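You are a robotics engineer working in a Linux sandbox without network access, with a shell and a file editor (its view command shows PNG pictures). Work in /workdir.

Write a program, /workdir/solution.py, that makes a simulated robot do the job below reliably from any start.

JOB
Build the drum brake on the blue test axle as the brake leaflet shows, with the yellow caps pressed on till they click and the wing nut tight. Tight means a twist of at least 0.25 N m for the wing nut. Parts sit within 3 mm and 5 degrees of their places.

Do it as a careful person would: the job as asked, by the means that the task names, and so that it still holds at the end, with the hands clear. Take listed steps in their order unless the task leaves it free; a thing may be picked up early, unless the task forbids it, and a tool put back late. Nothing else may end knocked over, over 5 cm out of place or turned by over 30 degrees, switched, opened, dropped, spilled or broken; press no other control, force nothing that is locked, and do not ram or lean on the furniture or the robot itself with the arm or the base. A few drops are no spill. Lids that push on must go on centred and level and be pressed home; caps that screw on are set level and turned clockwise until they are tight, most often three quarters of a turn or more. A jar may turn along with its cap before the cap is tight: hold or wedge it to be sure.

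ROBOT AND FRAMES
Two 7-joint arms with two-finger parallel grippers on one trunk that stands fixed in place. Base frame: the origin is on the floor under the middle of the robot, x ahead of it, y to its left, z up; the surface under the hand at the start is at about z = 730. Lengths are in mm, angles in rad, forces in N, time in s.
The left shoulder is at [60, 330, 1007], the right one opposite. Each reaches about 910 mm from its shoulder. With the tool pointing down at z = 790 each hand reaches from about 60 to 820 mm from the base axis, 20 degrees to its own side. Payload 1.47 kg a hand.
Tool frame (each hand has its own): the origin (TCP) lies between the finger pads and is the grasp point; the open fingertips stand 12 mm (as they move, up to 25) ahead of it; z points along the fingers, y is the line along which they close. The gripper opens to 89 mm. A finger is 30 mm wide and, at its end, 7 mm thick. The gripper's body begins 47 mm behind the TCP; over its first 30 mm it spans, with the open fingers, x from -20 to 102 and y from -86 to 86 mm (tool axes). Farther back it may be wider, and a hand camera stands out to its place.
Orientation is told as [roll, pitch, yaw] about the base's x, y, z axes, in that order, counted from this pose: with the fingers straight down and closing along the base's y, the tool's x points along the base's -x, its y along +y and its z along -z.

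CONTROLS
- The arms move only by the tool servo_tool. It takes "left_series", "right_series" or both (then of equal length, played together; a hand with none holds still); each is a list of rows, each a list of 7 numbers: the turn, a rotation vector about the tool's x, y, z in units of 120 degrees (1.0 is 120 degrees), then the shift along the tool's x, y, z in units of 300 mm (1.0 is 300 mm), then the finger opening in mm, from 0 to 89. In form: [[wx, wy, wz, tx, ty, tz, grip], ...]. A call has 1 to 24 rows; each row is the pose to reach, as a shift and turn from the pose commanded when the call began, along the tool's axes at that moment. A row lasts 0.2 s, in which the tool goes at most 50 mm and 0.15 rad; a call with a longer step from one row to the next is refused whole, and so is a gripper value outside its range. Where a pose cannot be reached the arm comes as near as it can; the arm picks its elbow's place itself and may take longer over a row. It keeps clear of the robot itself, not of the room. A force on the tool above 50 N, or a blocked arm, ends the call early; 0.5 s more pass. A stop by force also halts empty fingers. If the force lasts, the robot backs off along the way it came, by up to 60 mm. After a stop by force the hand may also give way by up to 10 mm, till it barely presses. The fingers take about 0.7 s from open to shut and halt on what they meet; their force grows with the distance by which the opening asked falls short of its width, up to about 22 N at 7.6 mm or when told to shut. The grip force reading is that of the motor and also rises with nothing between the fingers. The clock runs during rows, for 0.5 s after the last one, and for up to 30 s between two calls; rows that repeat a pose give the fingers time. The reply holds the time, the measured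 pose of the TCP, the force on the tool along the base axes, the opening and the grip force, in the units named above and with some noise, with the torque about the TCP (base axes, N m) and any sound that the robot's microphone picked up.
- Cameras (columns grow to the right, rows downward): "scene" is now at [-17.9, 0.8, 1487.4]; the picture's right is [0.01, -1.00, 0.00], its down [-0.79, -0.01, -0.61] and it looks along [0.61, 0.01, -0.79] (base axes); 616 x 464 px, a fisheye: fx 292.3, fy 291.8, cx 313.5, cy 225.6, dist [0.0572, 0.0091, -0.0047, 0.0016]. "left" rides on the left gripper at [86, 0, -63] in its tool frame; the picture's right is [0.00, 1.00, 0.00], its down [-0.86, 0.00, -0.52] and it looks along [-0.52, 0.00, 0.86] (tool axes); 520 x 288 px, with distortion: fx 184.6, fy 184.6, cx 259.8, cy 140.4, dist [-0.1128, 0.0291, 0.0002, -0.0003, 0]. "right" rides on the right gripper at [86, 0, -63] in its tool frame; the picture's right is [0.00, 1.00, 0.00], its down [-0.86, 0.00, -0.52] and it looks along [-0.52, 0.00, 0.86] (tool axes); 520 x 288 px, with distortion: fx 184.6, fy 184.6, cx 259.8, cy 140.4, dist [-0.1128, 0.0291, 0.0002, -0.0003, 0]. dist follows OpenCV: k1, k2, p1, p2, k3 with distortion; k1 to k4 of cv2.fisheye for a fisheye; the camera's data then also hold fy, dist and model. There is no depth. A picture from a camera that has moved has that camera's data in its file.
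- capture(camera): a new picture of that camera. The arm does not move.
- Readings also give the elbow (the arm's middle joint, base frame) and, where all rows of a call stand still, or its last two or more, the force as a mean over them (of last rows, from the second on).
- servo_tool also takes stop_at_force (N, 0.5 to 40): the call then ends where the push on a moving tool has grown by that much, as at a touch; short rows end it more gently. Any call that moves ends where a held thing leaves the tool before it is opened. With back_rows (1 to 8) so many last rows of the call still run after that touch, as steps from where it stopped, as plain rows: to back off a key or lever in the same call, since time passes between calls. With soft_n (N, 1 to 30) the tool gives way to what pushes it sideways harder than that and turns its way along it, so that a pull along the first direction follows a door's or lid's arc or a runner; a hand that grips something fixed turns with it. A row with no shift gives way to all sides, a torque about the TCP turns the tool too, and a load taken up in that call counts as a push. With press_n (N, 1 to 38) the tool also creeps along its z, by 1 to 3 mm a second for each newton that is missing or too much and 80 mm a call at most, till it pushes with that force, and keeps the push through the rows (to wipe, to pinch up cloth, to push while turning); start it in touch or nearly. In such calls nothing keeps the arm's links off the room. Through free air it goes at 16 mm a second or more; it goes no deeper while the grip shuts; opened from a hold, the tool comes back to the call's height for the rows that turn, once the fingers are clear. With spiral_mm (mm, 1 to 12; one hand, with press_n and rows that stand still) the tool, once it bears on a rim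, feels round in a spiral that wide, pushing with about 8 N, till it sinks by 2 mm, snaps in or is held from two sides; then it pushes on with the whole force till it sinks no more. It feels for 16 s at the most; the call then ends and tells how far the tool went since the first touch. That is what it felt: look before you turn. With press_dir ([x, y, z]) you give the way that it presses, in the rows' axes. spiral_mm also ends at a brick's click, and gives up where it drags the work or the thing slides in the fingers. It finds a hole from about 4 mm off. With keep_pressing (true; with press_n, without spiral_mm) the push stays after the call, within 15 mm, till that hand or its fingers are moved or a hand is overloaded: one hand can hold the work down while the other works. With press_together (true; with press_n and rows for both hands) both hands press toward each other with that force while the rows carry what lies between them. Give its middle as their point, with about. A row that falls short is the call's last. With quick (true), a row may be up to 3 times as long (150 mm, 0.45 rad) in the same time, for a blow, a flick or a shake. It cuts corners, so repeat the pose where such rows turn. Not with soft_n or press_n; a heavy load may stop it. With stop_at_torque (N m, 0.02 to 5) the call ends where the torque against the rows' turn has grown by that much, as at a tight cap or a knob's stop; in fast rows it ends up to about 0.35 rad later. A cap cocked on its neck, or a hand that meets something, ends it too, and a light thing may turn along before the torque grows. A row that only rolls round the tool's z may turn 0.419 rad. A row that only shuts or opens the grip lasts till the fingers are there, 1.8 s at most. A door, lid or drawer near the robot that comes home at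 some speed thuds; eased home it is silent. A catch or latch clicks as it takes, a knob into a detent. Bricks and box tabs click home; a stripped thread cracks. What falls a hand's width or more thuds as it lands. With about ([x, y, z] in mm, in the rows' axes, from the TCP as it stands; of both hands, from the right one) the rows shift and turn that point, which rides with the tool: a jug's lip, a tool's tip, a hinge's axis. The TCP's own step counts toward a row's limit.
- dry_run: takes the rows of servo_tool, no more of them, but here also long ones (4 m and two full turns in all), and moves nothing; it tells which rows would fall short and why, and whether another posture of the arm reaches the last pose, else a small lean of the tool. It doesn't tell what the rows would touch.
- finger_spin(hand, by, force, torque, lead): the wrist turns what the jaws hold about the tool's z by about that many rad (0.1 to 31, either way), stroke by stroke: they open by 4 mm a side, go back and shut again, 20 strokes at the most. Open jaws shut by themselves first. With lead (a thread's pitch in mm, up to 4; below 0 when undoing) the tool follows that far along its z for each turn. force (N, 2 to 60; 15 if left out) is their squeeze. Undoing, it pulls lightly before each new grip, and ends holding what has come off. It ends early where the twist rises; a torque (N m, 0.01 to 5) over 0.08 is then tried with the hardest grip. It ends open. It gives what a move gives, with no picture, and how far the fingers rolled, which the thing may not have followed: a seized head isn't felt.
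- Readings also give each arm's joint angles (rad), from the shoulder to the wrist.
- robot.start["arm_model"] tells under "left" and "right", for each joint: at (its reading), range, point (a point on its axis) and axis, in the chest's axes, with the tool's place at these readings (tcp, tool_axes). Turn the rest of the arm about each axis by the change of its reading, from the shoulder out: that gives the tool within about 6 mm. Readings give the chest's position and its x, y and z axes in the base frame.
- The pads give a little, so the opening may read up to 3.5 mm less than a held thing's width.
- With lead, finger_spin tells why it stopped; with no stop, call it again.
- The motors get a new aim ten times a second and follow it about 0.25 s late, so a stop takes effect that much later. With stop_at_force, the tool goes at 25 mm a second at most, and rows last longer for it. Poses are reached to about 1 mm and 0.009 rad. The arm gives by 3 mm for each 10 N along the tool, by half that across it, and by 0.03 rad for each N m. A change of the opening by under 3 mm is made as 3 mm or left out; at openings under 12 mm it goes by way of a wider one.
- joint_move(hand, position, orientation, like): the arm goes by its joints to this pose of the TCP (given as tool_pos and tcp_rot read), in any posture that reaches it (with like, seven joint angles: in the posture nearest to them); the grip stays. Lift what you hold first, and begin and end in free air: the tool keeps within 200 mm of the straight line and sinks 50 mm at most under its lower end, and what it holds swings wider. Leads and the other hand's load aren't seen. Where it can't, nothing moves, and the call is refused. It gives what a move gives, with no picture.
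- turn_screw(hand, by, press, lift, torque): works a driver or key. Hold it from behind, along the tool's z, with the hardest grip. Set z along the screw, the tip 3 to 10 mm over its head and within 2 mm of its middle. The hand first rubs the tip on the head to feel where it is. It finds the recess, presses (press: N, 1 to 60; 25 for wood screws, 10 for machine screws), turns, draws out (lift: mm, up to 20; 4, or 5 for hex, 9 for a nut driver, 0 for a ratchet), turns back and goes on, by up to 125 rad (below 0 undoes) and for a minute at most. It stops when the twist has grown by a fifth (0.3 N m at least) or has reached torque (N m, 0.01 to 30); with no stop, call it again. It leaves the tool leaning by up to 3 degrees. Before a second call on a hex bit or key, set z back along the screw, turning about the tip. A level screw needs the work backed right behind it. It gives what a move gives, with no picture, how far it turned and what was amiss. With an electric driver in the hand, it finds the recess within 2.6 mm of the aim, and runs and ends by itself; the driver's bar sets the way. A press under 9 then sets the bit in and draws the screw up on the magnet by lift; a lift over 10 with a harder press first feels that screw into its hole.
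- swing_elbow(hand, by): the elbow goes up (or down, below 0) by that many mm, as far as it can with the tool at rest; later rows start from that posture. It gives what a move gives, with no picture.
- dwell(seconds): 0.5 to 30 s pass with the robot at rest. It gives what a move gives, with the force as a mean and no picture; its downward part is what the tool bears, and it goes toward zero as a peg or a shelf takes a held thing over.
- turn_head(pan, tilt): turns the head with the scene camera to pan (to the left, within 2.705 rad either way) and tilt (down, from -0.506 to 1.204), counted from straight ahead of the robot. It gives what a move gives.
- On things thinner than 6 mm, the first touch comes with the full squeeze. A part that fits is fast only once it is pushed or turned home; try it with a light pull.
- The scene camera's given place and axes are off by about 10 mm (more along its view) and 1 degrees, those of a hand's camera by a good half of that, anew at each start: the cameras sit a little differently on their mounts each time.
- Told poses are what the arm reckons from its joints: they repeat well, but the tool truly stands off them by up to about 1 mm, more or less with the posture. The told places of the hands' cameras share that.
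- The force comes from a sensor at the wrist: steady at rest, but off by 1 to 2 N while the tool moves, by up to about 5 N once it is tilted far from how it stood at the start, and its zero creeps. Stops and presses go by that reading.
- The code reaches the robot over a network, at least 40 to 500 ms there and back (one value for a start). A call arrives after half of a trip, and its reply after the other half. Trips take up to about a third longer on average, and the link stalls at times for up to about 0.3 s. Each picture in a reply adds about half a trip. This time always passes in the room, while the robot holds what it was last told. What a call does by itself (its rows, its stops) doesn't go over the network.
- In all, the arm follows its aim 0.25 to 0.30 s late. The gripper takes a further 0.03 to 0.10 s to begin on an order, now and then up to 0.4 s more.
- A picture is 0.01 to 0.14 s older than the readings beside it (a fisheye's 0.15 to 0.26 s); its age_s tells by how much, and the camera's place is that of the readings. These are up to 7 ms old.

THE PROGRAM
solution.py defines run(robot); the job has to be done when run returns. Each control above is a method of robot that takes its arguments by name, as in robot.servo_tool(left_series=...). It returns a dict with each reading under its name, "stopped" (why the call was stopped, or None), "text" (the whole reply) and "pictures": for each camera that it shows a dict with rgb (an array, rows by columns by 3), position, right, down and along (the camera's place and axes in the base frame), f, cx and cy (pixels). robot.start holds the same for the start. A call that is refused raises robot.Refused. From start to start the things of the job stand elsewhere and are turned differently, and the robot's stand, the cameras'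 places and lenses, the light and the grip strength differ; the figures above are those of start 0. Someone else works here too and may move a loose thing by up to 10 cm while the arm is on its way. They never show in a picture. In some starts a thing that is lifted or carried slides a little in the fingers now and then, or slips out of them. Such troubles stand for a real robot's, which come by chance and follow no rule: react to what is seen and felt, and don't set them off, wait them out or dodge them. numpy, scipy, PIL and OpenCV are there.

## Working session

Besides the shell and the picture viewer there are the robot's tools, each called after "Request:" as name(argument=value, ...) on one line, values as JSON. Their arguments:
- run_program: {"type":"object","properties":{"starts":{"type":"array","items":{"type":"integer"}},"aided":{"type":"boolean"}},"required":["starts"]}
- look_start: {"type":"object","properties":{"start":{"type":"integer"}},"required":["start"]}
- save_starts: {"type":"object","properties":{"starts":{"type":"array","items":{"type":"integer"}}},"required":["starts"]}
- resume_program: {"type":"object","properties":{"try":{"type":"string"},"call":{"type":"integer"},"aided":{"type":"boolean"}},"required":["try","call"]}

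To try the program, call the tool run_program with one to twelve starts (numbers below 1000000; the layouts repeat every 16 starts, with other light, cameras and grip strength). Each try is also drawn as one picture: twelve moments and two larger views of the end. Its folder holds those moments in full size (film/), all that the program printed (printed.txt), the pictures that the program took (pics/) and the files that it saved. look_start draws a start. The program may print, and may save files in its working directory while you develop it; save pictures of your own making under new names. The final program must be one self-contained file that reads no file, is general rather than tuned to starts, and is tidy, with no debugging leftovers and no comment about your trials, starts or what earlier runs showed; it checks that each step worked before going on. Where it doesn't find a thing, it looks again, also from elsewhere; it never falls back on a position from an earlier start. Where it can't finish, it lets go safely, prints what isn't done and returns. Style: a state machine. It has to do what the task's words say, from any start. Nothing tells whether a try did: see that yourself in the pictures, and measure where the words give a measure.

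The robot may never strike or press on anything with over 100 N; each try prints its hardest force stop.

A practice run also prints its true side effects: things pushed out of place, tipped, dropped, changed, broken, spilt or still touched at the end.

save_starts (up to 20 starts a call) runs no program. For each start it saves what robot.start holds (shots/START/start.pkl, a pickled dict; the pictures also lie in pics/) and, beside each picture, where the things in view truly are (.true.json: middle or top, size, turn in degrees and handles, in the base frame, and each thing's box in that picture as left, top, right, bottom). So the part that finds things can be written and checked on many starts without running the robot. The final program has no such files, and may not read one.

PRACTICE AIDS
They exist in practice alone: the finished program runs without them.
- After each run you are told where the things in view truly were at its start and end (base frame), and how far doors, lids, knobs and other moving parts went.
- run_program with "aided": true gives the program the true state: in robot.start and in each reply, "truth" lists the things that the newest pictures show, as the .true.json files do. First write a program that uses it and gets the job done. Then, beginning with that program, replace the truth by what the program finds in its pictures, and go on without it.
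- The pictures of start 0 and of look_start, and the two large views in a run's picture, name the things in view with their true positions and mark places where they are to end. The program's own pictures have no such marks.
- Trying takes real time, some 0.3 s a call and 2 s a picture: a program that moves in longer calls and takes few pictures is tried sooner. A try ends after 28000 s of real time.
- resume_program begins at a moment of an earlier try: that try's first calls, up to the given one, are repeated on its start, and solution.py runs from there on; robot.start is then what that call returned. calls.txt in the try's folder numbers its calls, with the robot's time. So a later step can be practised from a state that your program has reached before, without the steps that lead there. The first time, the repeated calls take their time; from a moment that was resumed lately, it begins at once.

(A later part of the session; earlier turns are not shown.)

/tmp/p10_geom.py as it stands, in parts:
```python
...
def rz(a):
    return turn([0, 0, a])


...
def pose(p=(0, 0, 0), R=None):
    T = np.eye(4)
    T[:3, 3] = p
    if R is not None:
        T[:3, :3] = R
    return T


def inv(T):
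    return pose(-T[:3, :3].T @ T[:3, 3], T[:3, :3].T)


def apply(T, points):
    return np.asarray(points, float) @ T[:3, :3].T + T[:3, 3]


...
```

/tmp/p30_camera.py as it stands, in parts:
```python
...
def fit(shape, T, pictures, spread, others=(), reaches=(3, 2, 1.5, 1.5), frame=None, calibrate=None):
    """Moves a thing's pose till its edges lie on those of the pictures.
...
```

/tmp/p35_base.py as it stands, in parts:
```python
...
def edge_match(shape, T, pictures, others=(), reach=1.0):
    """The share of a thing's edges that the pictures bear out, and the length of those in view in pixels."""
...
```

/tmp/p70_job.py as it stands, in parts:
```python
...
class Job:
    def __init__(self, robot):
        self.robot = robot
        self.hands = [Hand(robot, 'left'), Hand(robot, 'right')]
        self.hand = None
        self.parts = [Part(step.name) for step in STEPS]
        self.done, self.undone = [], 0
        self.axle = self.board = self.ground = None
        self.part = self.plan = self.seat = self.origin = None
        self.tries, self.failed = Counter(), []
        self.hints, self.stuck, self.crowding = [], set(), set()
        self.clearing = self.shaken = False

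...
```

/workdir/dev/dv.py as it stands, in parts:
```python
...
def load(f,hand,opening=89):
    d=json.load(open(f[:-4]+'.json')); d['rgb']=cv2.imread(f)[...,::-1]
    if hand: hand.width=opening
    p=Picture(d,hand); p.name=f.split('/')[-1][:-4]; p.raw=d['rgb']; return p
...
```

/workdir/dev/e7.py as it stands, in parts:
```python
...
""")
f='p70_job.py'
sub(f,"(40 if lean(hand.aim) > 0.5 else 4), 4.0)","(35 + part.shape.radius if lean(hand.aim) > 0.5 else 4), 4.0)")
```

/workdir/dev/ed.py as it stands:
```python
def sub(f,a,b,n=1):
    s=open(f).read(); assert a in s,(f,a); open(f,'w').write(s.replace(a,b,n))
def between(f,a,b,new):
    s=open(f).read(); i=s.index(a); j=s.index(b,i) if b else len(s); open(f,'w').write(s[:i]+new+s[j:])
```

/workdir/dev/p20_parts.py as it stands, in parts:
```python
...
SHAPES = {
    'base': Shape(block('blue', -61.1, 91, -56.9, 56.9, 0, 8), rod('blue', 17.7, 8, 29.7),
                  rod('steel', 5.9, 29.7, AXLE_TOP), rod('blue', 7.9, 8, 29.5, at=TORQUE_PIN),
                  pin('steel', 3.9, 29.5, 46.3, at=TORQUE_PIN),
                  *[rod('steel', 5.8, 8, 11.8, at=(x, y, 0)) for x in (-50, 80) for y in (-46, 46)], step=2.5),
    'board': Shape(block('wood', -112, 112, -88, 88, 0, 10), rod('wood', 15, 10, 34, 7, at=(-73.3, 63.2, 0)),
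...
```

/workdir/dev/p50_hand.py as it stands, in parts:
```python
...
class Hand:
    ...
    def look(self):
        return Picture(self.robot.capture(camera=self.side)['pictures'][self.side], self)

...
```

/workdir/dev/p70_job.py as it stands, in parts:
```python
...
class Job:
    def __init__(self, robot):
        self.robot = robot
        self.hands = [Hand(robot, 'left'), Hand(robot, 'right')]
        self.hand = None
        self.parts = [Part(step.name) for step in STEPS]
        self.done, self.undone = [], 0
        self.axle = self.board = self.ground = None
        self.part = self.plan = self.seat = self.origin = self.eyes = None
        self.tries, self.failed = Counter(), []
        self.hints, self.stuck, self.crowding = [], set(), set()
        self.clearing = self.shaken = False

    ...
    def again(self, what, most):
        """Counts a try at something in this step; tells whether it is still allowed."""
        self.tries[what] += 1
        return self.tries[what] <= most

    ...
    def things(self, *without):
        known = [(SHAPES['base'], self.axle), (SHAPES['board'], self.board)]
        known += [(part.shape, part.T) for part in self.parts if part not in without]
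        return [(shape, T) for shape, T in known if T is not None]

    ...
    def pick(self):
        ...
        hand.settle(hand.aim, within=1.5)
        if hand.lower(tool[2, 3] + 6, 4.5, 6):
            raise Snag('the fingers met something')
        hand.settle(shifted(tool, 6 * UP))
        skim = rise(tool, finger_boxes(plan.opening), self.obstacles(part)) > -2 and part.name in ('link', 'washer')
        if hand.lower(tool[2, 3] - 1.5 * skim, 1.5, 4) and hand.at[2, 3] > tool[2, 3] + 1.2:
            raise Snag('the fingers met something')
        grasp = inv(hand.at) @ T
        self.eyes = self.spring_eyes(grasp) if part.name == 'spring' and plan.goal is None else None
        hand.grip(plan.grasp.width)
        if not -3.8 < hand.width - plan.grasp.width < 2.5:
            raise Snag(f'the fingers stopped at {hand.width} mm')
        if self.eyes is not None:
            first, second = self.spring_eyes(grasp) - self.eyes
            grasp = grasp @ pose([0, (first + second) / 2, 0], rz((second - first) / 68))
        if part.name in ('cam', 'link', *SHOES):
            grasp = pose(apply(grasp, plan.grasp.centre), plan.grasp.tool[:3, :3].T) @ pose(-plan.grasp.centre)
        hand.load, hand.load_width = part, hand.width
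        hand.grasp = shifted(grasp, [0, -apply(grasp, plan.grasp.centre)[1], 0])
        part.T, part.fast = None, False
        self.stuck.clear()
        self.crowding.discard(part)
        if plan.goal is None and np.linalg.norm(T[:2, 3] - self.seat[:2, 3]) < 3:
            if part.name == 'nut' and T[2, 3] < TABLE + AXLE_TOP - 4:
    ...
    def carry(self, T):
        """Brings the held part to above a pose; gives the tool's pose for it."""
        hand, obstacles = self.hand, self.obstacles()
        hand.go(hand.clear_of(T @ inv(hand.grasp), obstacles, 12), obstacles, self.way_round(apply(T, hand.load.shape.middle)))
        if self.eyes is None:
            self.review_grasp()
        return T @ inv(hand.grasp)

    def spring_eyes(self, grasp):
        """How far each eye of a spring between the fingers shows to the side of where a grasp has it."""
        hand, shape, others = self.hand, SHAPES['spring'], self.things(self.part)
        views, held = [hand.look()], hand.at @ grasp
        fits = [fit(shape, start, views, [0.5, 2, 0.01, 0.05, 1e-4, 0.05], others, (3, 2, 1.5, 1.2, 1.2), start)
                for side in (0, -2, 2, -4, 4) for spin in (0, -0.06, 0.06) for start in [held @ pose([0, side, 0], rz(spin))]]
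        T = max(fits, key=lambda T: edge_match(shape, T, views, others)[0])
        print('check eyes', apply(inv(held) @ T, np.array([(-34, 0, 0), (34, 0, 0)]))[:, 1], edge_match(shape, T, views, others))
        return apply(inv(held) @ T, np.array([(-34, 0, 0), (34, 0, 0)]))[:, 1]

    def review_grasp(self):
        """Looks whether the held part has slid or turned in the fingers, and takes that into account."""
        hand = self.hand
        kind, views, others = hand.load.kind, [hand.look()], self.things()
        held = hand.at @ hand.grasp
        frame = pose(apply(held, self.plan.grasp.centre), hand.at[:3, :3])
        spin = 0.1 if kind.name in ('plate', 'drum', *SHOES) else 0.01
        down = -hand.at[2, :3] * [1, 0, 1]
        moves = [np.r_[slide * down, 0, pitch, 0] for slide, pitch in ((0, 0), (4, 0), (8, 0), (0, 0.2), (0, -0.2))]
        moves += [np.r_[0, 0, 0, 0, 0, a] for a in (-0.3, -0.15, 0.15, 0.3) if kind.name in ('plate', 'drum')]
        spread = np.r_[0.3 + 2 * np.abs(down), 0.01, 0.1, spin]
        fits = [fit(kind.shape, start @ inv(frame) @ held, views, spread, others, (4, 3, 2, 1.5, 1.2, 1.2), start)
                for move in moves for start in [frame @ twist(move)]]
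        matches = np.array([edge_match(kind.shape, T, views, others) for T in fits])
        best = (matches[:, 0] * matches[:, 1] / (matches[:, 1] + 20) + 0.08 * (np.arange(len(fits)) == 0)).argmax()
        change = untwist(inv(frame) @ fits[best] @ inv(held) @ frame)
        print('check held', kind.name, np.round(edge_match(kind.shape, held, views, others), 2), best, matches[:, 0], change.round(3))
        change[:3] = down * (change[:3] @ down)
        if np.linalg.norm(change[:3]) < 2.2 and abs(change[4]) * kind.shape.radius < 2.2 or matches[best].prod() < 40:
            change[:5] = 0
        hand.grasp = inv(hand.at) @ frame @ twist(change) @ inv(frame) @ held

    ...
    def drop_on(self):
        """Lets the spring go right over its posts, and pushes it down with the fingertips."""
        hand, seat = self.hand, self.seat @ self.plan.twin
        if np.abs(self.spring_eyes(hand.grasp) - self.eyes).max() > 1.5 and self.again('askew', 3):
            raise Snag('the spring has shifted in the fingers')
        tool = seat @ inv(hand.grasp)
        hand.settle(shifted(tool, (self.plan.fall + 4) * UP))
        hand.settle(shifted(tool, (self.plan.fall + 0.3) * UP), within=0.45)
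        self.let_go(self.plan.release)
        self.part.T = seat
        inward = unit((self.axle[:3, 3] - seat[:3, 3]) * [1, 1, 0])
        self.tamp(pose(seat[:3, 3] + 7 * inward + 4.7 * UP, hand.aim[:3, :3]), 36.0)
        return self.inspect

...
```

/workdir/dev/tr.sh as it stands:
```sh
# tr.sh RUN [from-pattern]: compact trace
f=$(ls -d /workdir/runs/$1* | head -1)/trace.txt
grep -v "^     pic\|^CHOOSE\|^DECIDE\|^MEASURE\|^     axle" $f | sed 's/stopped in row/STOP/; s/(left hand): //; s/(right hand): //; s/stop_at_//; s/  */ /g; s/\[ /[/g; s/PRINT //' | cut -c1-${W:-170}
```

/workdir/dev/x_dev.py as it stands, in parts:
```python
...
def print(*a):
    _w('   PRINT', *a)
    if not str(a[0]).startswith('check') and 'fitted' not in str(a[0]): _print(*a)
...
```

View /workdir/pics/m.png

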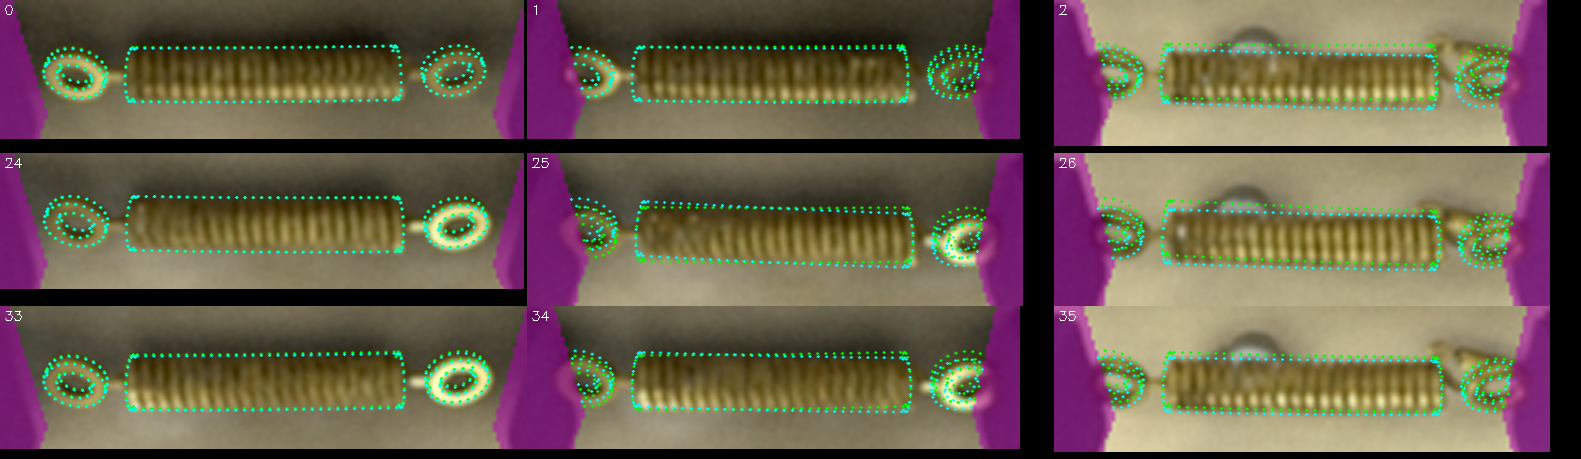

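```bash
cd /workdir/dev; cat > e9.py <<'E'
from ed import *
f='p70_job.py'
sub(f,"""        self.eyes = self.spring_eyes(grasp) if part.name == 'spring' and plan.goal is None else None
""","")
sub(f,"""        if self.eyes is not None:
            first, second = self.spring_eyes(grasp) - self.eyes
            grasp = grasp @ pose([0, (first + second) / 2, 0], rz((second - first) / 68))
""","")
sub(f,"self.part = self.plan = self.seat = self.origin = self.eyes = None","self.part = self.plan = self.seat = self.origin = None")
sub(f,"""        if self.eyes is None:
            self.review_grasp()""","""        if hand.load.name != 'spring' or self.plan.goal is not None:
            self.review_grasp()""")
between(f,"    def spring_eyes(self, grasp):","    def review_grasp(self):",'''    def spring_skew(self):
        """How far to the side of its place in the fingers either eye of the held spring shows, at most."""
        hand, shape, others = self.hand, SHAPES['spring'], self.things()
        views, held = [hand.look()], hand.at @ hand.grasp
        starts = [held @ pose([0, side, 0], rz(spin)) for side in (0, -2, 2, -4, 4) for spin in (0, -0.06, 0.06)]
        fits = [fit(shape, start, views, [0.5, 2, 0.01, 0.05, 1e-4, 0.05], others, (3, 2, 1.5, 1.2, 1.2), start)
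                for start in starts]
        T = max(fits, key=lambda T: edge_match(shape, T, views, others)[0])
        print('check eyes', apply(inv(held) @ T, np.array([(-34, 0, 0), (34, 0, 0)]))[:, 1], edge_match(shape, T, views, others))
        return np.abs(apply(inv(held) @ T, np.array([(-34, 0, 0), (34, 0, 0)]))[:, 1]).max()

''')
sub(f,"if np.abs(self.spring_eyes(hand.grasp) - self.eyes).max() > 1.5 and self.again('askew', 3):","if self.spring_skew() > 3.5 and self.again('askew', 3):")
E
cat ed.py; python3 e9.py; grep -n "eyes\|spring_skew" p70_job.py; W=190 sh tr.sh 039_start340 | grep -v "^ cloud\|swing_elbow\|joint_move" | awk '/trailing shoe/{f=1} f' | sed -n 1,150p
```

```text
def sub(f,a,b,n=1):
    s=open(f).read(); assert a in s,(f,a); open(f,'w').write(s.replace(a,b,n))
def between(f,a,b,new):
    s=open(f).read(); i=s.index(a); j=s.index(b,i) if b else len(s); open(f,'w').write(s[:i]+new+s[j:])
449:        """Pinches the toes of the shoes against the cam, so that their posts stand as far apart as a spring's eyes."""
552:    def spring_skew(self):
560:        print('check eyes', apply(inv(held) @ T, np.array([(-34, 0, 0), (34, 0, 0)]))[:, 1], edge_match(shape, T, views, others))
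635:        if self.spring_skew() > 3.5 and self.again('askew', 3):
INSPECT #308 t459 cpu68 trailing shoe 
 near trailing shoe score 13372 match 0.84 moved 0.6 [460.7 -135.8 730.4][0. 0. -117.1]
 plan right cost 0.50 w 9.7 open 23.7 15.7 fall 0.3 tool [-50.1 0. 39.9][0. 0. -90.] goal None
PICK #327 t492 cpu77 trailing shoe [0.46 0.73 0.1 ]
 held w 9.9 grasp err [-0.01 0. 0.44 0. 0. 0. ]
EXTRACT #344 t512 cpu77 trailing shoe 
INSERT #344 t512 cpu77 trailing shoe 
 #346 {} 17 [-51. 0.8 119.9] F [0. -0.2 -0.8] M [40. 10. 0.] w 9.9 
 check held trailing shoe [0.37 993.63] 0 [0.73 0.36 0.32 0.42 0.38] [-0.12 0.31 -0.56 -0. -0.01 0.01]
 #348 {} 2 [-50.9 0.7 118.9] F [0.4 0. -1.2] M [0. 50. 0.] w 9.9 
 #349 {'force': 6} 2 [-51.1 0.6 115.6] F [0. -0.2 0.5] M [30. 20. -10.] w 9.9 
 #350 {'force': 3.5} 8 [-51. 0.7 106.1] F [-0.3 -0.3 0.3] M [60. -30. 0.] w 9.9 
 #351 {} 2 [-51.1 0.8 106.2] F [-0.2 -0.2 0.2] M [40. -10. 0.] w 9.9 
 #352 {'force': 3.5} 9 [-51.3 0.9 99. ] F [0.2 0.2 0.4] M [-40. 30. 0.] w 9.9 
 #353 {'force': 7} 2 [-51.3 0.9 98.7] F [0.3 0.2 0.3] M [-30. 40. -10.] w 9.9 
 #354 {'force': 7} 8 [-51.4 1. 92.2] F [0.3 0.3 0.5] M [-50. 30. 0.] w 9.9 
 #355 {} 3 [-50.1 -0.2 91.8] F [-0.1 0.3 -0.2] M [-60. -30. -10.] w 9.9 
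 #356 {'force': 7} 5 [-50.3 -0. 77.7] F [0.3 0.2 0.3] M [-40. 40. 0.] w 9.9 
 #357 {'force': 5} 6 [-50.5 0.3 74.6] F [0.4 0.3 1.9] M [-40. 40. -10.] w 9.9 
 #358 {} 3 [-51.3 -0.2 74.4] F [-0.5 2.8 3.3] M [-270. 0. -30.] w 14.8 
 #359 {} 2 [-49.9 -0.2 77.7] F [0.2 0.3 0.5] M [-60. 30. -10.] w 15.1 
 #360 {} 2 [-50.2 -0.5 99.7] F [0.1 0.3 0.2] M [-60. 20. -10.] w 15.1 
INSPECT #360 t538 cpu78 trailing shoe 
 near trailing shoe score 3984 match 0.81 moved 0.5 [610.1 -0.3 764.9][-0. 0. -89.6]
CHECK #369 t552 cpu79 trailing shoe 
 check trailing shoe [-0.25 0.39 0.06 -0. 0. 0.01]
 trailing shoe fitted
CLOSE_SHOES #369 t552 cpu79 trailing shoe 
 #371 {} 21 [0.1 -54.3 83.4] F [0.2 0.2 1. ] M [-50. 30. 0.] w 88.9 
 #372 {} 2 [0. -54.2 83.5] F [0.3 0.4 0.8] M [-60. 50. -10.] w 88.9 
 #373 {'force': 6} 7 [-0.1 -54.3 60.3] F [-0.2 -0.4 0.4] M [50. -30. 0.] w 88.9 
 #374 {} 3 [-0.2 -54.3 60.4] F [-0.3 -0.3 0.5] M [50. -30. 10.] w 74.9 
 check pinch 74.9 [-0.3 -0.3 0.5]
 #375 {} 3 [-0.1 -54.3 60.4] F [-0.1 -0.4 0.3] M [50. -10. 0.] w 88.9 
 #376 {} 2 [-0.4 -54. 83.7] F [-0.2 -0.1 -0.1] M [-10. -30. 0.] w 88.9 
INSPECT #376 t566 cpu79 spring 
 near spring score 3133 match 0.83 moved 1.0 [731.9 74. 735.5][-0. 0. -2.2]
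 plan left cost 1.63 w 9.4 open 23.4 19.4 fall 0.0 tool [-18. 0. 21.3][0. 0. 180.] goal [582. 143.9 734.6][-0. 0. -2.2]
PICK #387 t585 cpu81 spring [-0.23 0.74 0.56]
 held w 9.9 grasp err [-0.13 0.04 0.13 0. -0. 0. ]
EXTRACT #404 t607 cpu81 spring 
SET_DOWN #404 t607 cpu81 spring 
 #406 {} 10 [-145.6 -45.6 38.3] F [0.3 -0.1 -0.5] M [20. 40. -10.] w 9.9 
 check held spring [0.41 392.74] 0 [0.59 0.6 0.33 0.36 0.34] [-0.01 0.29 0.76 -0. -0.01 0. ]
 #408 {} 2 [-145.5 -45.5 38.3] F [0.3 0. -0.3] M [0. 50. 0.] w 9.9 
 #409 {'force': 5} 4 [-145.4 -44.7 29.8] F [-0.3 0.2 -0.2] M [-20. -50. 0.] w 9.9 
 #410 {'force': 3.5} 8 [-145.2 -44.4 26.3] F [-0.3 0.3 0.4] M [-50. -70. 0.] w 9.9 STOP 8 the force 
 #411 {} 1 [-145.1 -44.3 26.3] F [-0.5 0.2 0.4] M [-20. -70. 0.] w 9.9 
 #412 {} 3 [-145.1 -44.3 26.3] F [-0.2 0.2 0. ] M [-40. -40. 0.] w 19.2 
 #413 {} 2 [-145. -44.3 30.7] F [-0.3 0.1 -0.3] M [-10. -50. 0.] w 19.2 
 #414 {} 1 [-145.4 -44.1 50. ] F [-0.2 -0.1 0. ] M [20. -40. 0.] w 19.2 
INSPECT #414 t621 cpu82 spring 
 near spring score 3064 match 0.82 moved 1.5 [583.8 143.8 735.9][-0. 0. -2.6]
 plan left cost 1.73 w 79 open 89.0 89.0 fall 10.5 tool [0. 0. 12.3][0. 0. -90.] goal None
 posts [array([33.88, -21.63]), array([-33.63, -21.57])]
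PICK #433 t648 cpu86 spring [0.39 0.69 0.22]
 check eyes [0.15 -0.11] (np.float64(0.5517137305393385), np.float64(451.9753013887447))
 check eyes [0.56 -1.22] (np.float64(0.5457633422916479), np.float64(374.2774631147529))
 held w 79.3 grasp err [-0.1 0.01 -0.1 0. -0. 0.02]
EXTRACT #452 t672 cpu86 spring 
INSERT #452 t672 cpu86 spring 
 #454 {} 16 [0.2 -21.5 137.5] F [0.3 0.1 -0.5] M [-20. 30. 10.] w 79.3 
DROP_ON #454 t677 cpu86 spring 
 check eyes [1.58 -0.34] (np.float64(0.8272965789486658), np.float64(376.9651886824992))
 #456 {} 6 [0.4 -21.2 76.5] F [0.3 0. -0.1] M [10. 50. 20.] w 79.3 
 #457 {} 2 [0.7 -21.2 73.9] F [0. 0. 0.3] M [-30. -30. -10.] w 79.3 
 #458 {} 2 [0.2 -21.1 73.8] F [0. -1.3 2.2] M [10. 0. -20.] w 79.3 
 #459 {} 2 [0.2 -21.2 73.7] F [0.6 -0.6 3.8] M [-30. -40. -20.] w 79.3 
 #460 {} 2 [0.2 -21.2 73.7] F [0.6 -0.5 3.6] M [-40. -40. -10.] w 79.3 
 #461 {} 3 [-0.6 -22.3 71.3] F [-0.8 0.6 -3.7] M [0. 0. 0.] w 88.9 
 #462 {} 1 [-0.3 -22.3 75.6] F [-0.7 0.4 -3.7] M [40. 10. 0.] w 88.9 
 #463 {} 1 [-0.4 -22.6 87.4] F [-0.7 0.5 -3.6] M [20. 10. -10.] w 88.9 
 #464 {} 2 [-0.4 -15.6 91.8] F [-1. 0.7 -3.8] M [0. -40. 0.] w 35.9 
 #465 {} 2 [-0.4 -14.3 92.8] F [-0.7 0.6 -3.7] M [10. 20. 0.] w 35.9 
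 #466 {'force': 4} 14 [-0.3 -14.7 85.5] F [0.2 0.3 0.6] M [-10. 20. -10.] w 35.9 STOP 9 the force 
 #467 {'force': 10} 8 [0.1 -13.6 85.5] F [0. 0.4 0.9] M [40. 0. -10.] w 36.4 STOP 8 the force 
 check tamp 6.459174871482787 [0. 0.4 0.9]
 #468 {} 5 [0.3 -13.7 146.5] F [-0.4 0.2 -0.1] M [-30. -70. 0.] w 35.9 
INSPECT #468 t698 cpu87 spring 
 near spring score 1279 match 0.62 moved 9.4 [590.6 -1.2 784.3][-37.6 -0. -92.7]
MAKE_ROOM #477 t711 cpu94 spring 
INSPECT #477 t711 cpu94 spring 
 near spring score 1495 match 0.67 moved 1.5 [590.4 -1. 784. ][-44.3 1. -91.3]
MAKE_ROOM #486 t733 cpu101 spring 
TAKE_BACK #486 t733 cpu101 
 taking back: trailing shoe
INSPECT #486 t733 cpu101 trailing shoe 
 near trailing shoe score 2961 match 0.79 moved 1.3 [609.9 0.1 764.7][0. 0. -90.1]
 plan left cost 2.89 w 9.7 open 18.7 19.7 fall 0.0 tool [-50.1 -3.2 40.5][0. 22.5 -90. ] goal [549.2 126.7 730. ][-0. 0. -90.1]
PICK #495 t754 cpu112 trailing shoe [-0.02 0.74 0.74]
 held w 9.6 grasp err [0.61 0. -0.23 0. 0. 0. ]
EXTRACT #512 t787 cpu113 trailing shoe 
 #513 {'force': 14} 9 [-50.5 -2.2 98.9] F [0.4 1.4 -3.1] M [60. -110. 40.] w 8.3 STOP 9 the force 
 extract: the part is caught
RECOVER #513 t790 cpu113 trailing shoe [0.15 0.51 0.37]
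 #514 {} 3 [-49.1 -3.4 118.2] F [-0.1 0.3 -0.5] M [-30. -30. -20.] w 0.0 STOP 3 the held t 
LOSE #514 t791 cpu113 trailing shoe 
 the trailing shoe slipped out
SEARCH #515 t792 cpu113 trailing shoe 
 check axle search trailing shoe (np.float64(1427.1907868994085), np.float64(0.5397069290626448), array([609.81, 2.46, 751.58]))
INSPECT #539 t830 cpu237 spring 
 near spring score 1887 match 0.74 moved 12.6 [594. -1.4 780.8][8.8 -3.6 -99.7]
MAKE_ROOM #548 t876 cpu245 spring 
INSPECT #548 t876 cpu245 spring 
 near spring score 1610 match 0.78 moved 2.2 [593.7 -1.5 779.6][17. -3. -99.3]
 plan left cost 7.73 w 9.4 open 13.4 19.4 fall 1.2 tool [-29.6 0. 21. ][0. 56.3 180. ] goal [478. -52.1 734.6][-0. 0. -98.9]
PICK #557 t896 cpu247 spring [0.32 0.34 0.36]
 #580 {'force': 4} 5 [-29.5 -17.4 72.7] F [0.1 -0.4 1.1] M [-10. 0. -10.] w 13.3 STOP 5 the force 
 pick: the fingers met something
RECOVER #580 t936 cpu247 spring [0.06 0.69 0.21]
INSPECT #584 t943 cpu247 spring 
 near spring score 1472 match 0.71 moved 1.9 [593.5 -1.1 780.1][17.2 -2.6 -97.8]
 plan left cost 8.28 w 9.4 open 13.4 19.4 fall 1.2 tool [-29.6 0. 21. ][0. 56.3 180. ] goal [478. -52.1 734.6][-0. 0. -97.4]
PICK #593 t958 cpu250 spring [0.66 0.64 -0.12]
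 #614 {'force': 4} 5 [-29.6 -18.6 71.6] F [-0.1 -0.5 1.1] M [-30. -30. 40.] w 13.3 STOP 5 the force 
 pick: the fingers met something
RECOVER #614 t991 cpu250 spring [-0.12 0.72 0.44]
INSPECT #618 t999 cpu250 spring 
 near spring score 1503 match 0.70 moved 1.2 [592.7 -1.4 780.4][18.9 -3.2 -97.5]
 plan left cost 7.89 w 9.4 open 15.4 19.4 fall 1.2 tool [-29.6 0. 21. ][0. 56.3 180. ] goal [478. -52.1 734.6][-0. 0. -97.]
PICK #627 t1014 cpu253 spring [0.5 0.63 0.09]
 held w 9.9 grasp err [-1.94 0.04 0.73 0. 0. 0. ]
EXTRACT #647 t1046 cpu253 spring 
SET_DOWN #648 t1051 cpu253 spring 
 #650 {} 10 [22.9 -129.1 64.4] F [0.1 0.1 -0.4] M [-60. -10. 0.] w 9.9 
 check held spring [0.75 345.28] 0 [0.83 0.8 0.69 0.66 0.71] [0.02 -0.44 -0.03 -0.01 -0.01 0.01]
 #652 {} 2 [22.9 -129.1 64.4] F [0.1 -0.1 -0.4] M [-40. -10. -10.] w 9.9 
 #653 {'force': 5} 9 [23.2 -129.2 34. ] F [0.1 0.2 0.2] M [10. 10. 0.] w 9.9 
 #654 {'force': 3.5} 8 [23.4 -129. 28.5] F [-0.2 0.3 2.9] M [-20. 20. -10.] w 9.9 
 #655 {} 3 [22.9 -129.2 27. ] F [0.1 0. 0.5] M [-10. 0. 0.] w 18.7 
 #656 {} 19 [-39.1 -121.3 68.4] F [0. -0.2 0.3] M [40. -10. -10.] w 18.7 
 #657 {} 1 [-38.7 -121.4 68.4] F [0. -0.2 0.3] M [40. 0. -10.] w 18.7 
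INSPECT #657 t1068 cpu253 trailing shoe 
 near trailing shoe score 1814 match 0.50 moved 5.6 [608.7 0.9 755.3][-0. 0. -92.5]
 check rivals []
 plan right cost 4.63 w 9.7 open 15.7 19.7 fall 0.0 tool [-50.1 -3.6 42.2][0. -33.7 90. ] goal [547.9 126.7 730. ][-0. 0. -92.5]
PICK #666 t1083 cpu269 trailing shoe [0.85 0.69 -0.48]
INSPECT #680 t1118 cpu269 trailing shoe 
 near trailing shoe score 4098 match 0.78 moved 11.0 [608.3 4.1 765. ][-0. -0. -94.9]
 plan right cost 1.93 w 9.7 open 18.7 19.7 fall 0.0 tool [-50.1 -4.5 39.5][0. 11.2 -90. ] goal [546.7 126.8 730. ][-0. 0. -94.9]
PICK #689 t1132 cpu285 trailing shoe [0.14 0.4 0.41]
 held w 9.9 grasp err [-0.1 0. 0.18 0. 0. 0. ]
EXTRACT #707 t1171 cpu285 trailing shoe 
SET_DOWN #708 t1174 cpu285 trailing shoe 
 #710 {} 10 [-177.7 -64.3 59.5] F [-0.1 0. -0.8] M [0. -10. -10.] w 9.9 
 check held trailing shoe [0.26 986.7 ] 0 [0.74 0.33 0.32 0.4 0.4 ] [-0.02 0.67 0.69 -0.01 0. 0.03]
 #712 {} 2 [-177.6 -63.9 59.3] F [-0.1 0.4 -0.7] M [-60. -10. -20.] w 9.9 
 #713 {'force': 5} 5 [-177.6 -63.8 44.3] F [0.3 -0.4 0.5] M [60. 50. 20.] w 9.9 
 #714 {'force': 3.5} 8 [-177.7 -63.5 39.6] F [0.3 -0.7 2.9] M [80. 80. 20.] w 9.9 
 #715 {} 3 [-177.6 -63.7 37.7] F [0.4 -0.4 0.7] M [50. 60. 20.] w 19.2 
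```

```bash
cd /workdir/dev; W=190 sh tr.sh 039_start322 | grep -v "^ cloud\|swing_elbow\|joint_move\|^ #" | grep -B7 -A4 "fingers stopped"; cat p10_geom.py | sed -n 1,60p
```

```text
EXTRACT #655 t916 cpu122 link 
INSERT #655 t916 cpu122 link 
 check held link [0.43 374.57] 0 [0.51 0.49 0.51 0.5 0.52] [-0.01 0.07 0.7 0. 0.06 -0. ]
INSPECT #669 t939 cpu122 link 
 near link score 1059 match 0.59 moved 18.5 [458.5 1.4 787.4][0. -0. 122.2]
 plan right cost 1.50 w 43 open 57 53 fall 0.0 tool [0. 0. 24.][0. 0. 90.] goal None
PICK #688 t965 cpu125 link [1.22 0.3 -0.54]
 pick: the fingers stopped at 33.6 mm
RECOVER #708 t986 cpu125 link [1.13 0.41 -0.46]
AUDIT #713 t995 cpu125 link 
 near cam score 83 match 0.68 moved 2.5 [365.5 -1. 745.3][-4.2 -1. -90.4]
 check audit cam 0.6527480296843133 528.5583441729664 0.6774449236608817
--
INSPECT #725 t1011 cpu140 link 
 near link score 831 match 0.62 moved 2.0 [458.9 1.4 787.3][4.1 -2.5 124. ]
 near sleeve score 59 match 0.40 moved 25.4 [462.1 -16.8 795.4][-165.2 69.4 -47.8]
 near nut score 13 match 0.35 moved 36.6 [447.1 -3.1 796.2][-122.7 -2.2 -59.6]
 check rivals [('sleeve', 59, np.float64(0.4)), ('nut', 13, np.float64(0.35))]
 plan left cost 1.87 w 43 open 57 53 fall 0.0 tool [0. 0. 24.][0. 0. -90.] goal None
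PICK #746 t1054 cpu144 link [0.4 0.23 0.35]
 pick: the fingers stopped at 29.3 mm
RECOVER #764 t1074 cpu144 link [0.44 0.39 0.25]
AUDIT #768 t1081 cpu144 link 
 near cam score 123 match 0.45 moved 44.2 [361.9 -17.4 782.9][137.8 71.1 -156.4]
 check audit cam 0.6039174774999431 477.8687995724955 0.4538408581235018
import copy
import math
from collections import Counter, namedtuple
from contextlib import suppress
from functools import cache, cached_property

import cv2
import numpy as np
from scipy import ndimage
from scipy.spatial.transform import Rotation

# ---------------------------------------------------------------------------
# Geometry.  A pose is a 4 x 4 matrix; lengths are in mm, angles in rad.
# ---------------------------------------------------------------------------

PI = math.pi
DOWN = np.diag([-1.0, 1.0, -1.0])
UP = np.array([0.0, 0.0, 1.0])


def rad(degrees):
    return math.radians(degrees)


def wrap(angle, period=2 * PI):
    return (angle + period / 2) % period - period / 2


def unit(v):
    return v / np.maximum(np.linalg.norm(v, axis=-1, keepdims=True), 1e-9)


def turn(vector):
    return cv2.Rodrigues(np.array(vector, float))[0]


def rx(a):
    return turn([a, 0, 0])


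def ry(a):
    return turn([0, a, 0])


def rz(a):
    return turn([0, 0, a])


def turn_vector(R):
    return Rotation.from_matrix(R).as_rotvec()


def pose(p=(0, 0, 0), R=None):
    T = np.eye(4)
    T[:3, 3] = p
    if R is not None:
        T[:3, :3] = R
    return T
```

```bash
cd /workdir/dev; sed -n 60,400p p10_geom.py; cat p35_base.py
```

```text
def inv(T):
    return pose(-T[:3, :3].T @ T[:3, 3], T[:3, :3].T)


def apply(T, points):
    return np.asarray(points, float) @ T[:3, :3].T + T[:3, 3]


def shifted(T, by):
    return pose(T[:3, 3] + by, T[:3, :3])


def heading(v):
    return math.atan2(v[1], v[0])


def tilt(T):
    return math.acos(np.clip(T[2, 2], -1, 1))


# ---------------------------------------------------------------------------
# Solids.  A shape knows its outline from any eye point and what hides it.
# ---------------------------------------------------------------------------

# How each material shows, as a mix of streaks in (redder, bluer) than the table:
# start, end, width, then brightness, its spread and the streak's share.
TONES = {
    'wood': [((0, 0), (0.045, 0), 0.027, 0, 0.29, 1), ((-0.02, 0.04), (0.08, -0.07), 0.03, -0.45, 0.4, 0.14)],
    'steel': [((-0.16, 0.3), (-0.11, 0.22), 0.028, 0.05, 0.4, 0.6), ((-0.11, 0.22), (0.05, -0.08), 0.03, -0.6, 0.45, 0.4),
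              ((-0.16, 0.3), (-0.4, 0.52), 0.04, -0.7, 0.45, 0.15)],
    'dark': [((-0.14, 0.28), (0.02, 0.05), 0.035, -0.85, 0.35, 1)],
    'brass': [((-0.02, -0.12), (0.11, -0.6), 0.05, -0.25, 0.35, 1), ((-0.15, 0.15), (-0.02, -0.12), 0.05, -0.1, 0.45, 0.15)],
    'yellow': [((0, -0.3), (0.06, -1.05), 0.065, 0.22, 0.25, 1)],
    'red': [((0.3, 0.2), (0.75, 0), 0.09, -0.5, 0.5, 1)],
    'brown': [((0.02, 0.13), (0.28, -0.14), 0.035, -0.3, 0.32, 1)],
    'blue': [((-0.25, 0.43), (-0.54, 0.61), 0.04, -0.2, 0.4, 1)],
}


def along_segment(a, b, step):
    n = max(1, round(float(np.linalg.norm(b - a)) / step + 0.013))
    return a + (np.arange(n)[:, None] + 0.5) / n * (b - a)


def in_polygon(polygon, u, v):
    inside = np.zeros(u.shape, bool)
    for (u0, v0), (u1, v1) in zip(polygon, np.roll(polygon, -1, 0)):
        if v0 != v1:
            inside ^= ((v0 > v) != (v1 > v)) & (u < u0 + (v - v0) * (u1 - u0) / (v1 - v0))
    return inside


def sharp_corners(polygon):
    ahead = unit(np.roll(polygon, -1, 0) - polygon)
    return (ahead * np.roll(ahead, 1, 0)).sum(1) < math.cos(rad(35))


class Turned:
    """A counter-clockwise (radius, height) profile swept round z, in full or along an arc."""

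    def __init__(self, tone, profile, at=(0, 0, 0), R=None, arc=None):
        self.tone, self.profile, self.T, self.arc = tone, np.array(profile, float), pose(at, R), arc

    def corners(self):
        r, z = self.profile[:, 0].max(), self.profile[:, 1]
        a = np.linspace(*(self.arc or (0, 2 * PI)), 25)
        return np.array([[k * math.cos(t), k * math.sin(t), h] for t in a
                         for k in (r, self.profile[:, 0].min()) for h in (z.min(), z.max())])

    def covers(self, angle):
        return True if self.arc is None else (angle - self.arc[0]) % (2 * PI) < self.arc[1] - self.arc[0]

    def contains(self, p):
        return (in_polygon(self.profile, np.hypot(p[..., 0], p[..., 1]) + 1e-6, p[..., 2])
                & self.covers(np.arctan2(p[..., 1], p[..., 0])))

    def sides(self):
        return [(a, b) for a, b in zip(self.profile, np.roll(self.profile, -1, 0)) if a[0] + b[0] > 0]

    def ring(self, r, step):
        a0, a1 = self.arc or (0, 2 * PI)
        a = along_segment(np.array([a0]), np.array([a1]), min(step / max(r, 0.1), 0.6))[:, 0]
        return np.cos(a), np.sin(a)

    def creases(self, step):
        for (r, z), sharp in zip(self.profile, sharp_corners(self.profile)):
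            if r > 0 and sharp:
                c, s = self.ring(r, step)
                yield np.c_[r * c, r * s, z + 0 * c], np.c_[-s, c, 0 * c]
        for angle in self.arc or ():
            plane = np.array([[math.cos(angle), math.sin(angle), 0], [0, 0, 1]])
            for a, b in self.sides():
                p = along_segment(a, b, step) @ plane
                yield p, np.tile(unit(b - a) @ plane, (len(p), 1))

    def skin(self, step):
        for a, b in self.sides():
            d = unit(b - a)
            for r, z in along_segment(a, b, step):
                c, s = self.ring(r, step)
                yield np.c_[r * c, r * s, z + 0 * c], np.c_[d[1] * c, d[1] * s, -d[0] + 0 * c]

    def limbs(self, eye, step):
        """The lines along which the curved faces turn away from the eye."""
        rows = [np.c_[p, np.tile(unit(b - a), (len(p), 1))] for a, b in self.sides() if b[1] > a[1]
                for p in [along_segment(a, b, step)]]
        r, z, dr, dz = np.tile(np.vstack(rows), (2, 1)).T
        cosine = (r + dr * (eye[2] - z) / dz) / max(math.hypot(eye[0], eye[1]), 1e-6)
        angle = heading(eye) + np.repeat([1, -1], len(r) // 2) * np.arccos(np.clip(cosine, -1, 1))
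        c, s = np.cos(angle), np.sin(angle)
        return np.c_[r * c, r * s, z], np.c_[dr * c, dr * s, dz], (np.abs(cosine) < 1) & self.covers(angle)


class Slab:
    """A counter-clockwise outline drawn out along z."""

    def __init__(self, tone, outline, z0, z1, at=(0, 0, 0), R=None):
        self.tone, self.outline, self.z, self.T = tone, np.array(outline, float), (z0, z1), pose(at, R)

    def corners(self):
        return np.array([[x, y, z] for x, y in self.outline for z in self.z])

    def contains(self, p):
        return in_polygon(self.outline, p[..., 0], p[..., 1]) & (p[..., 2] > self.z[0]) & (p[..., 2] < self.z[1])

    def creases(self, step):
        for a, b, sharp in zip(self.outline, np.roll(self.outline, -1, 0), sharp_corners(self.outline)):
            lines = [(np.r_[a, z], np.r_[b, z]) for z in self.z]
            for u, v in lines + [(np.r_[a, self.z[0]], np.r_[a, self.z[1]])] * int(sharp):
                p = along_segment(u, v, step)
                yield p, np.tile(unit(v - u), (len(p), 1))

    def skin(self, step):
        low, high = self.outline.min(0), self.outline.max(0)
        x, y = np.meshgrid(*[along_segment(low[[k]], high[[k]], step)[:, 0] for k in (0, 1)])
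        face = np.c_[x.ravel(), y.ravel()][in_polygon(self.outline, x.ravel(), y.ravel())]
        for z, sign in zip(self.z, (-1, 1)):
            yield np.c_[face, np.full(len(face), z)], np.tile(sign * UP, (len(face), 1))
        for a, b in zip(self.outline, np.roll(self.outline, -1, 0)):
            d, p = unit(b - a), along_segment(a, b, step)
            for z in along_segment(np.array(self.z[:1]), np.array(self.z[1:]), step)[:, 0]:
                yield np.c_[p, np.full(len(p), z)], np.tile([d[1], -d[0], 0], (len(p), 1))

    def limbs(self, eye, step):
        return np.zeros((0, 3)), np.zeros((0, 3)), np.zeros(0, bool)


def rod(tone, r, z0, z1, bore=0.0, **where):
    return Turned(tone, [(bore, z0), (r, z0), (r, z1), (bore, z1)], **where)


def pin(tone, r, z0, z1, **where):
    """A rod with a ball end."""
    dome = [(r * math.cos(a), z1 - r + r * math.sin(a)) for a in np.radians([0, 30, 60])]
    return Turned(tone, [(0, z0), (r, z0), *dome, (0, z1)], **where)


def block(tone, x0, x1, y0, y1, z0, z1, **where):
    return Slab(tone, [(x0, y0), (x1, y0), (x1, y1), (x0, y1)], z0, z1, **where)


class Shape:
    CELL = 0.5

    def __init__(self, *solids, step=2.0):
        self.solids, self.step, self.aspects = solids, step, {}
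        corners = np.vstack([apply(s.T, s.corners()) for s in solids])
        self.low, self.high = corners.min(0), corners.max(0)
        self.middle = (self.low + self.high) / 2
        self.radius = float(np.linalg.norm(corners - self.middle, axis=1).max())

    @cached_property
    def grid(self):
        """Which cells lie well inside the shape."""
        origin = self.low - 2 * self.CELL
        grid = np.zeros(np.ceil((self.high - origin) / self.CELL).astype(int) + 3, bool)
        for solid in self.solids:
            corners = (apply(solid.T, solid.corners()) - origin) / self.CELL
            xs, ys, zs = (slice(max(0, int(a) - 1), min(n, int(b) + 2))
                          for a, b, n in zip(corners.min(0), corners.max(0), grid.shape))
            for x in range(xs.start, xs.stop):
                cells = np.moveaxis(np.mgrid[x:x + 1, ys, zs], 0, -1)[0]
                grid[x, ys, zs] |= solid.contains(apply(inv(solid.T), origin + (cells + 0.5) * self.CELL))
        return ndimage.binary_erosion(grid)

    def filled(self, points):
        cells = ((points - np.float32(self.low)) / self.CELL + 2).astype(np.int32)
        return self.grid.take(np.ravel_multi_index(tuple(np.moveaxis(cells, -1, 0)), self.grid.shape, mode='clip'))

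    def hides(self, points, eye):
        """Which points the shape hides from the eye, all in the shape's own frame."""
        rays = unit(eye - points)
        nearest = ((self.middle - points) * rays).sum(1)
        miss = np.linalg.norm(points + nearest[:, None] * rays - self.middle, axis=1)
        hidden = np.zeros(len(points), bool)
        near = np.flatnonzero((miss < self.radius) & (nearest > -self.radius))
        if len(near):
            steps = np.r_[np.arange(0, 12, 0.6), np.arange(12, 2 * self.radius, 1.2)]
            reach = np.maximum(nearest[near] - self.radius, 0)[:, None] + steps
            start, way = np.float32(points[near, None]), np.float32(rays[near, None])
            hidden[near] = self.filled(start + np.float32(reach[..., None]) * way).any(1)
        return hidden

    def gathered(self, pieces):
        points, vectors, tones = [], [], []
        for solid in self.solids:
            for p, v in pieces(solid):
                points.append(apply(solid.T, p))
                vectors.append(v @ solid.T[:3, :3].T)
                tones += [list(TONES).index(solid.tone)] * len(p)
        return np.vstack(points), np.vstack(vectors), np.array(tones)

    @cached_property
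    def creases(self):
        return self.gathered(lambda solid: solid.creases(self.step))[:2]

    @cached_property
    def skin(self):
        """Points spread over the surface, with their normals and tones."""
        return self.gathered(lambda solid: solid.skin(1.3 * self.step))

    @cached_property
    def points(self):
        return np.vstack([self.skin[0], self.creases[0]])

    def lines(self, eye):
        points, tangents = ([a] for a in self.creases)
        real = [np.ones(len(points[0]), bool)]
        for solid in self.solids:
            p, t, ok = solid.limbs(apply(inv(solid.T), eye), self.step)
            points.append(apply(solid.T, p))
            tangents.append(t @ solid.T[:3, :3].T)
            real.append(ok)
        return np.vstack(points), np.vstack(tangents), np.concatenate(real)

    def outline(self, eye):
        """Points and directions of all edges that the eye sees."""
        points, tangents, real = self.lines(eye)
        real[real] = ~self.hides(points[real], eye)
        return points[real], tangents[real]

    def aspect(self, direction):
        """Samples of the edges and the surface that show from about that direction, around the middle."""
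        key = tuple(np.rint(3 * unit(direction)).astype(int))
        if key not in self.aspects:
            toward = unit(np.array(key, float) + [0.03, 0.02, 0])
            eye, shuffle = self.middle + 220 * toward, np.random.default_rng(0).permutation
            points, tangents, real = self.lines(eye)
            edge = shuffle(np.flatnonzero(real))[:350]
            lengths = np.linalg.norm(np.cross(tangents, toward), axis=1) * self.step * real.sum() / len(edge)
            edge = edge[~self.hides(points[edge], eye)]
            spots, normals, tones = self.skin
            facing = (normals * unit(eye - spots)).sum(1)
            face = shuffle(np.flatnonzero(facing > 0.1))[:200]
            areas = facing * (1.3 * self.step) ** 2 * (facing > 0.1).sum() / len(face)
            face = face[~self.hides(spots[face], eye)]
            self.aspects[key] = (points[edge] - self.middle, tangents[edge], lengths[edge],
                                 spots[face] - self.middle, tones[face], areas[face])
        return self.aspects[key]


# ---------------------------------------------------------------------------
# Finding the blue base, which also serves to calibrate the hands' cameras.
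# ---------------------------------------------------------------------------

FOOT = Shape(SHAPES['base'].solids[0], step=4.0)
LEVEL = np.array([1, 1, 0.01, 1e-4, 1e-4, 1])


def blue_patches(picture):
    """The blue patches of about the base's size, the best first: pose and outline in the picture."""
    red, blue, _ = np.moveaxis(picture.colours(), 2, 0)
    found = []
    for limit in (0.72, 0.6, 0.5):
        mask = cv2.morphologyEx((blue - red > limit).astype(np.uint8), cv2.MORPH_CLOSE, np.ones((3, 3)))
        for contour in cv2.findContours(mask, cv2.RETR_EXTERNAL, cv2.CHAIN_APPROX_NONE)[0]:
            if cv2.contourArea(contour) > 60:
                points = picture.on_level(contour[:, 0], TABLE + 8)
                middle, sides, angle = cv2.minAreaRect(points[:, :2].astype(np.float32))
                misfit = abs(math.log(max(sides) / 152)) + abs(math.log((min(sides) + 1) / 114))
                if misfit < 1.0 and 150 < middle[0] < 900 and abs(middle[1]) < 700:
                    T = pose([*middle, TABLE], rz(rad(angle + 90 * (sides[1] > sides[0]))))
                    found.append((misfit - limit, T, contour))
    return [entry[1:] for entry in sorted(found, key=lambda entry: entry[0])]


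def edge_match(shape, T, pictures, others=(), reach=1.0):
    """The share of a thing's edges that the pictures bear out, and the length of those in view in pixels."""
    met = total = 0.0
    for picture in pictures:
        points, tangents = picture.outline(shape, T, others)
        if len(points):
            pixels, normals, length = picture.across(T, points, tangents)
            offset, weight = picture.nearest_edges(pixels, normals, reach + 0.5)
            met += (weight * length / (1 + (offset / reach) ** 4)).sum() * shape.step
            total += length.sum() * shape.step
    return met / max(total, 1), total


def calibrate(hand, pictures, near):
    """Fits the base and the hand's camera mount to views from all round; gives the axle's frame or None."""
    hand.mount, hand.wood = np.eye(4), wood_colour(pictures)
    guesses, stencils = [], []
    for picture in pictures:
        for T, contour in blue_patches(picture):
            if np.linalg.norm(T[:3, 3] - near) < 70:
                stencil = copy.copy(picture)
                stencil.rgb = cv2.GaussianBlur(cv2.fillConvexPoly(np.zeros_like(picture.rgb), cv2.convexHull(contour),
                                                                  (200, 200, 200)), (0, 0), 1.0)
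                guesses.append(T)
                stencils.append(stencil)
                break
    if len(guesses) < 3:
        return None
    yaws = np.array([heading(T[:, 0]) for T in guesses])
    usual = np.angle(np.exp(2j * yaws).sum()) / 2
    rough = pose(np.median([T[:3, 3] for T in guesses], 0), rz(usual + np.median(wrap(yaws - usual, PI))))
    centring = pose(-FOOT.middle * [1, 1, 0])
    rough = fit(FOOT, rough @ centring, stencils, LEVEL * [20, 20, 1, 1, 1, 0.2], reaches=(25, 18, 12, 8, 5, 3),
                calibrate=hand) @ inv(centring)
    base = SHAPES['base']
    T = max((rough @ pose(R=rz(a)) @ centring for a in (0, PI)),
            key=lambda T: edge_match(base, T, pictures, reach=2.5)[0])
    T = fit(base, T, pictures, LEVEL * [5, 5, 1, 1, 1, 0.05], reaches=(3, 3, 2, 2, 1.5, 1.5, 1.2, 1.2), calibrate=hand)
    return T if edge_match(base, T, pictures)[0] > 0.4 else None
```

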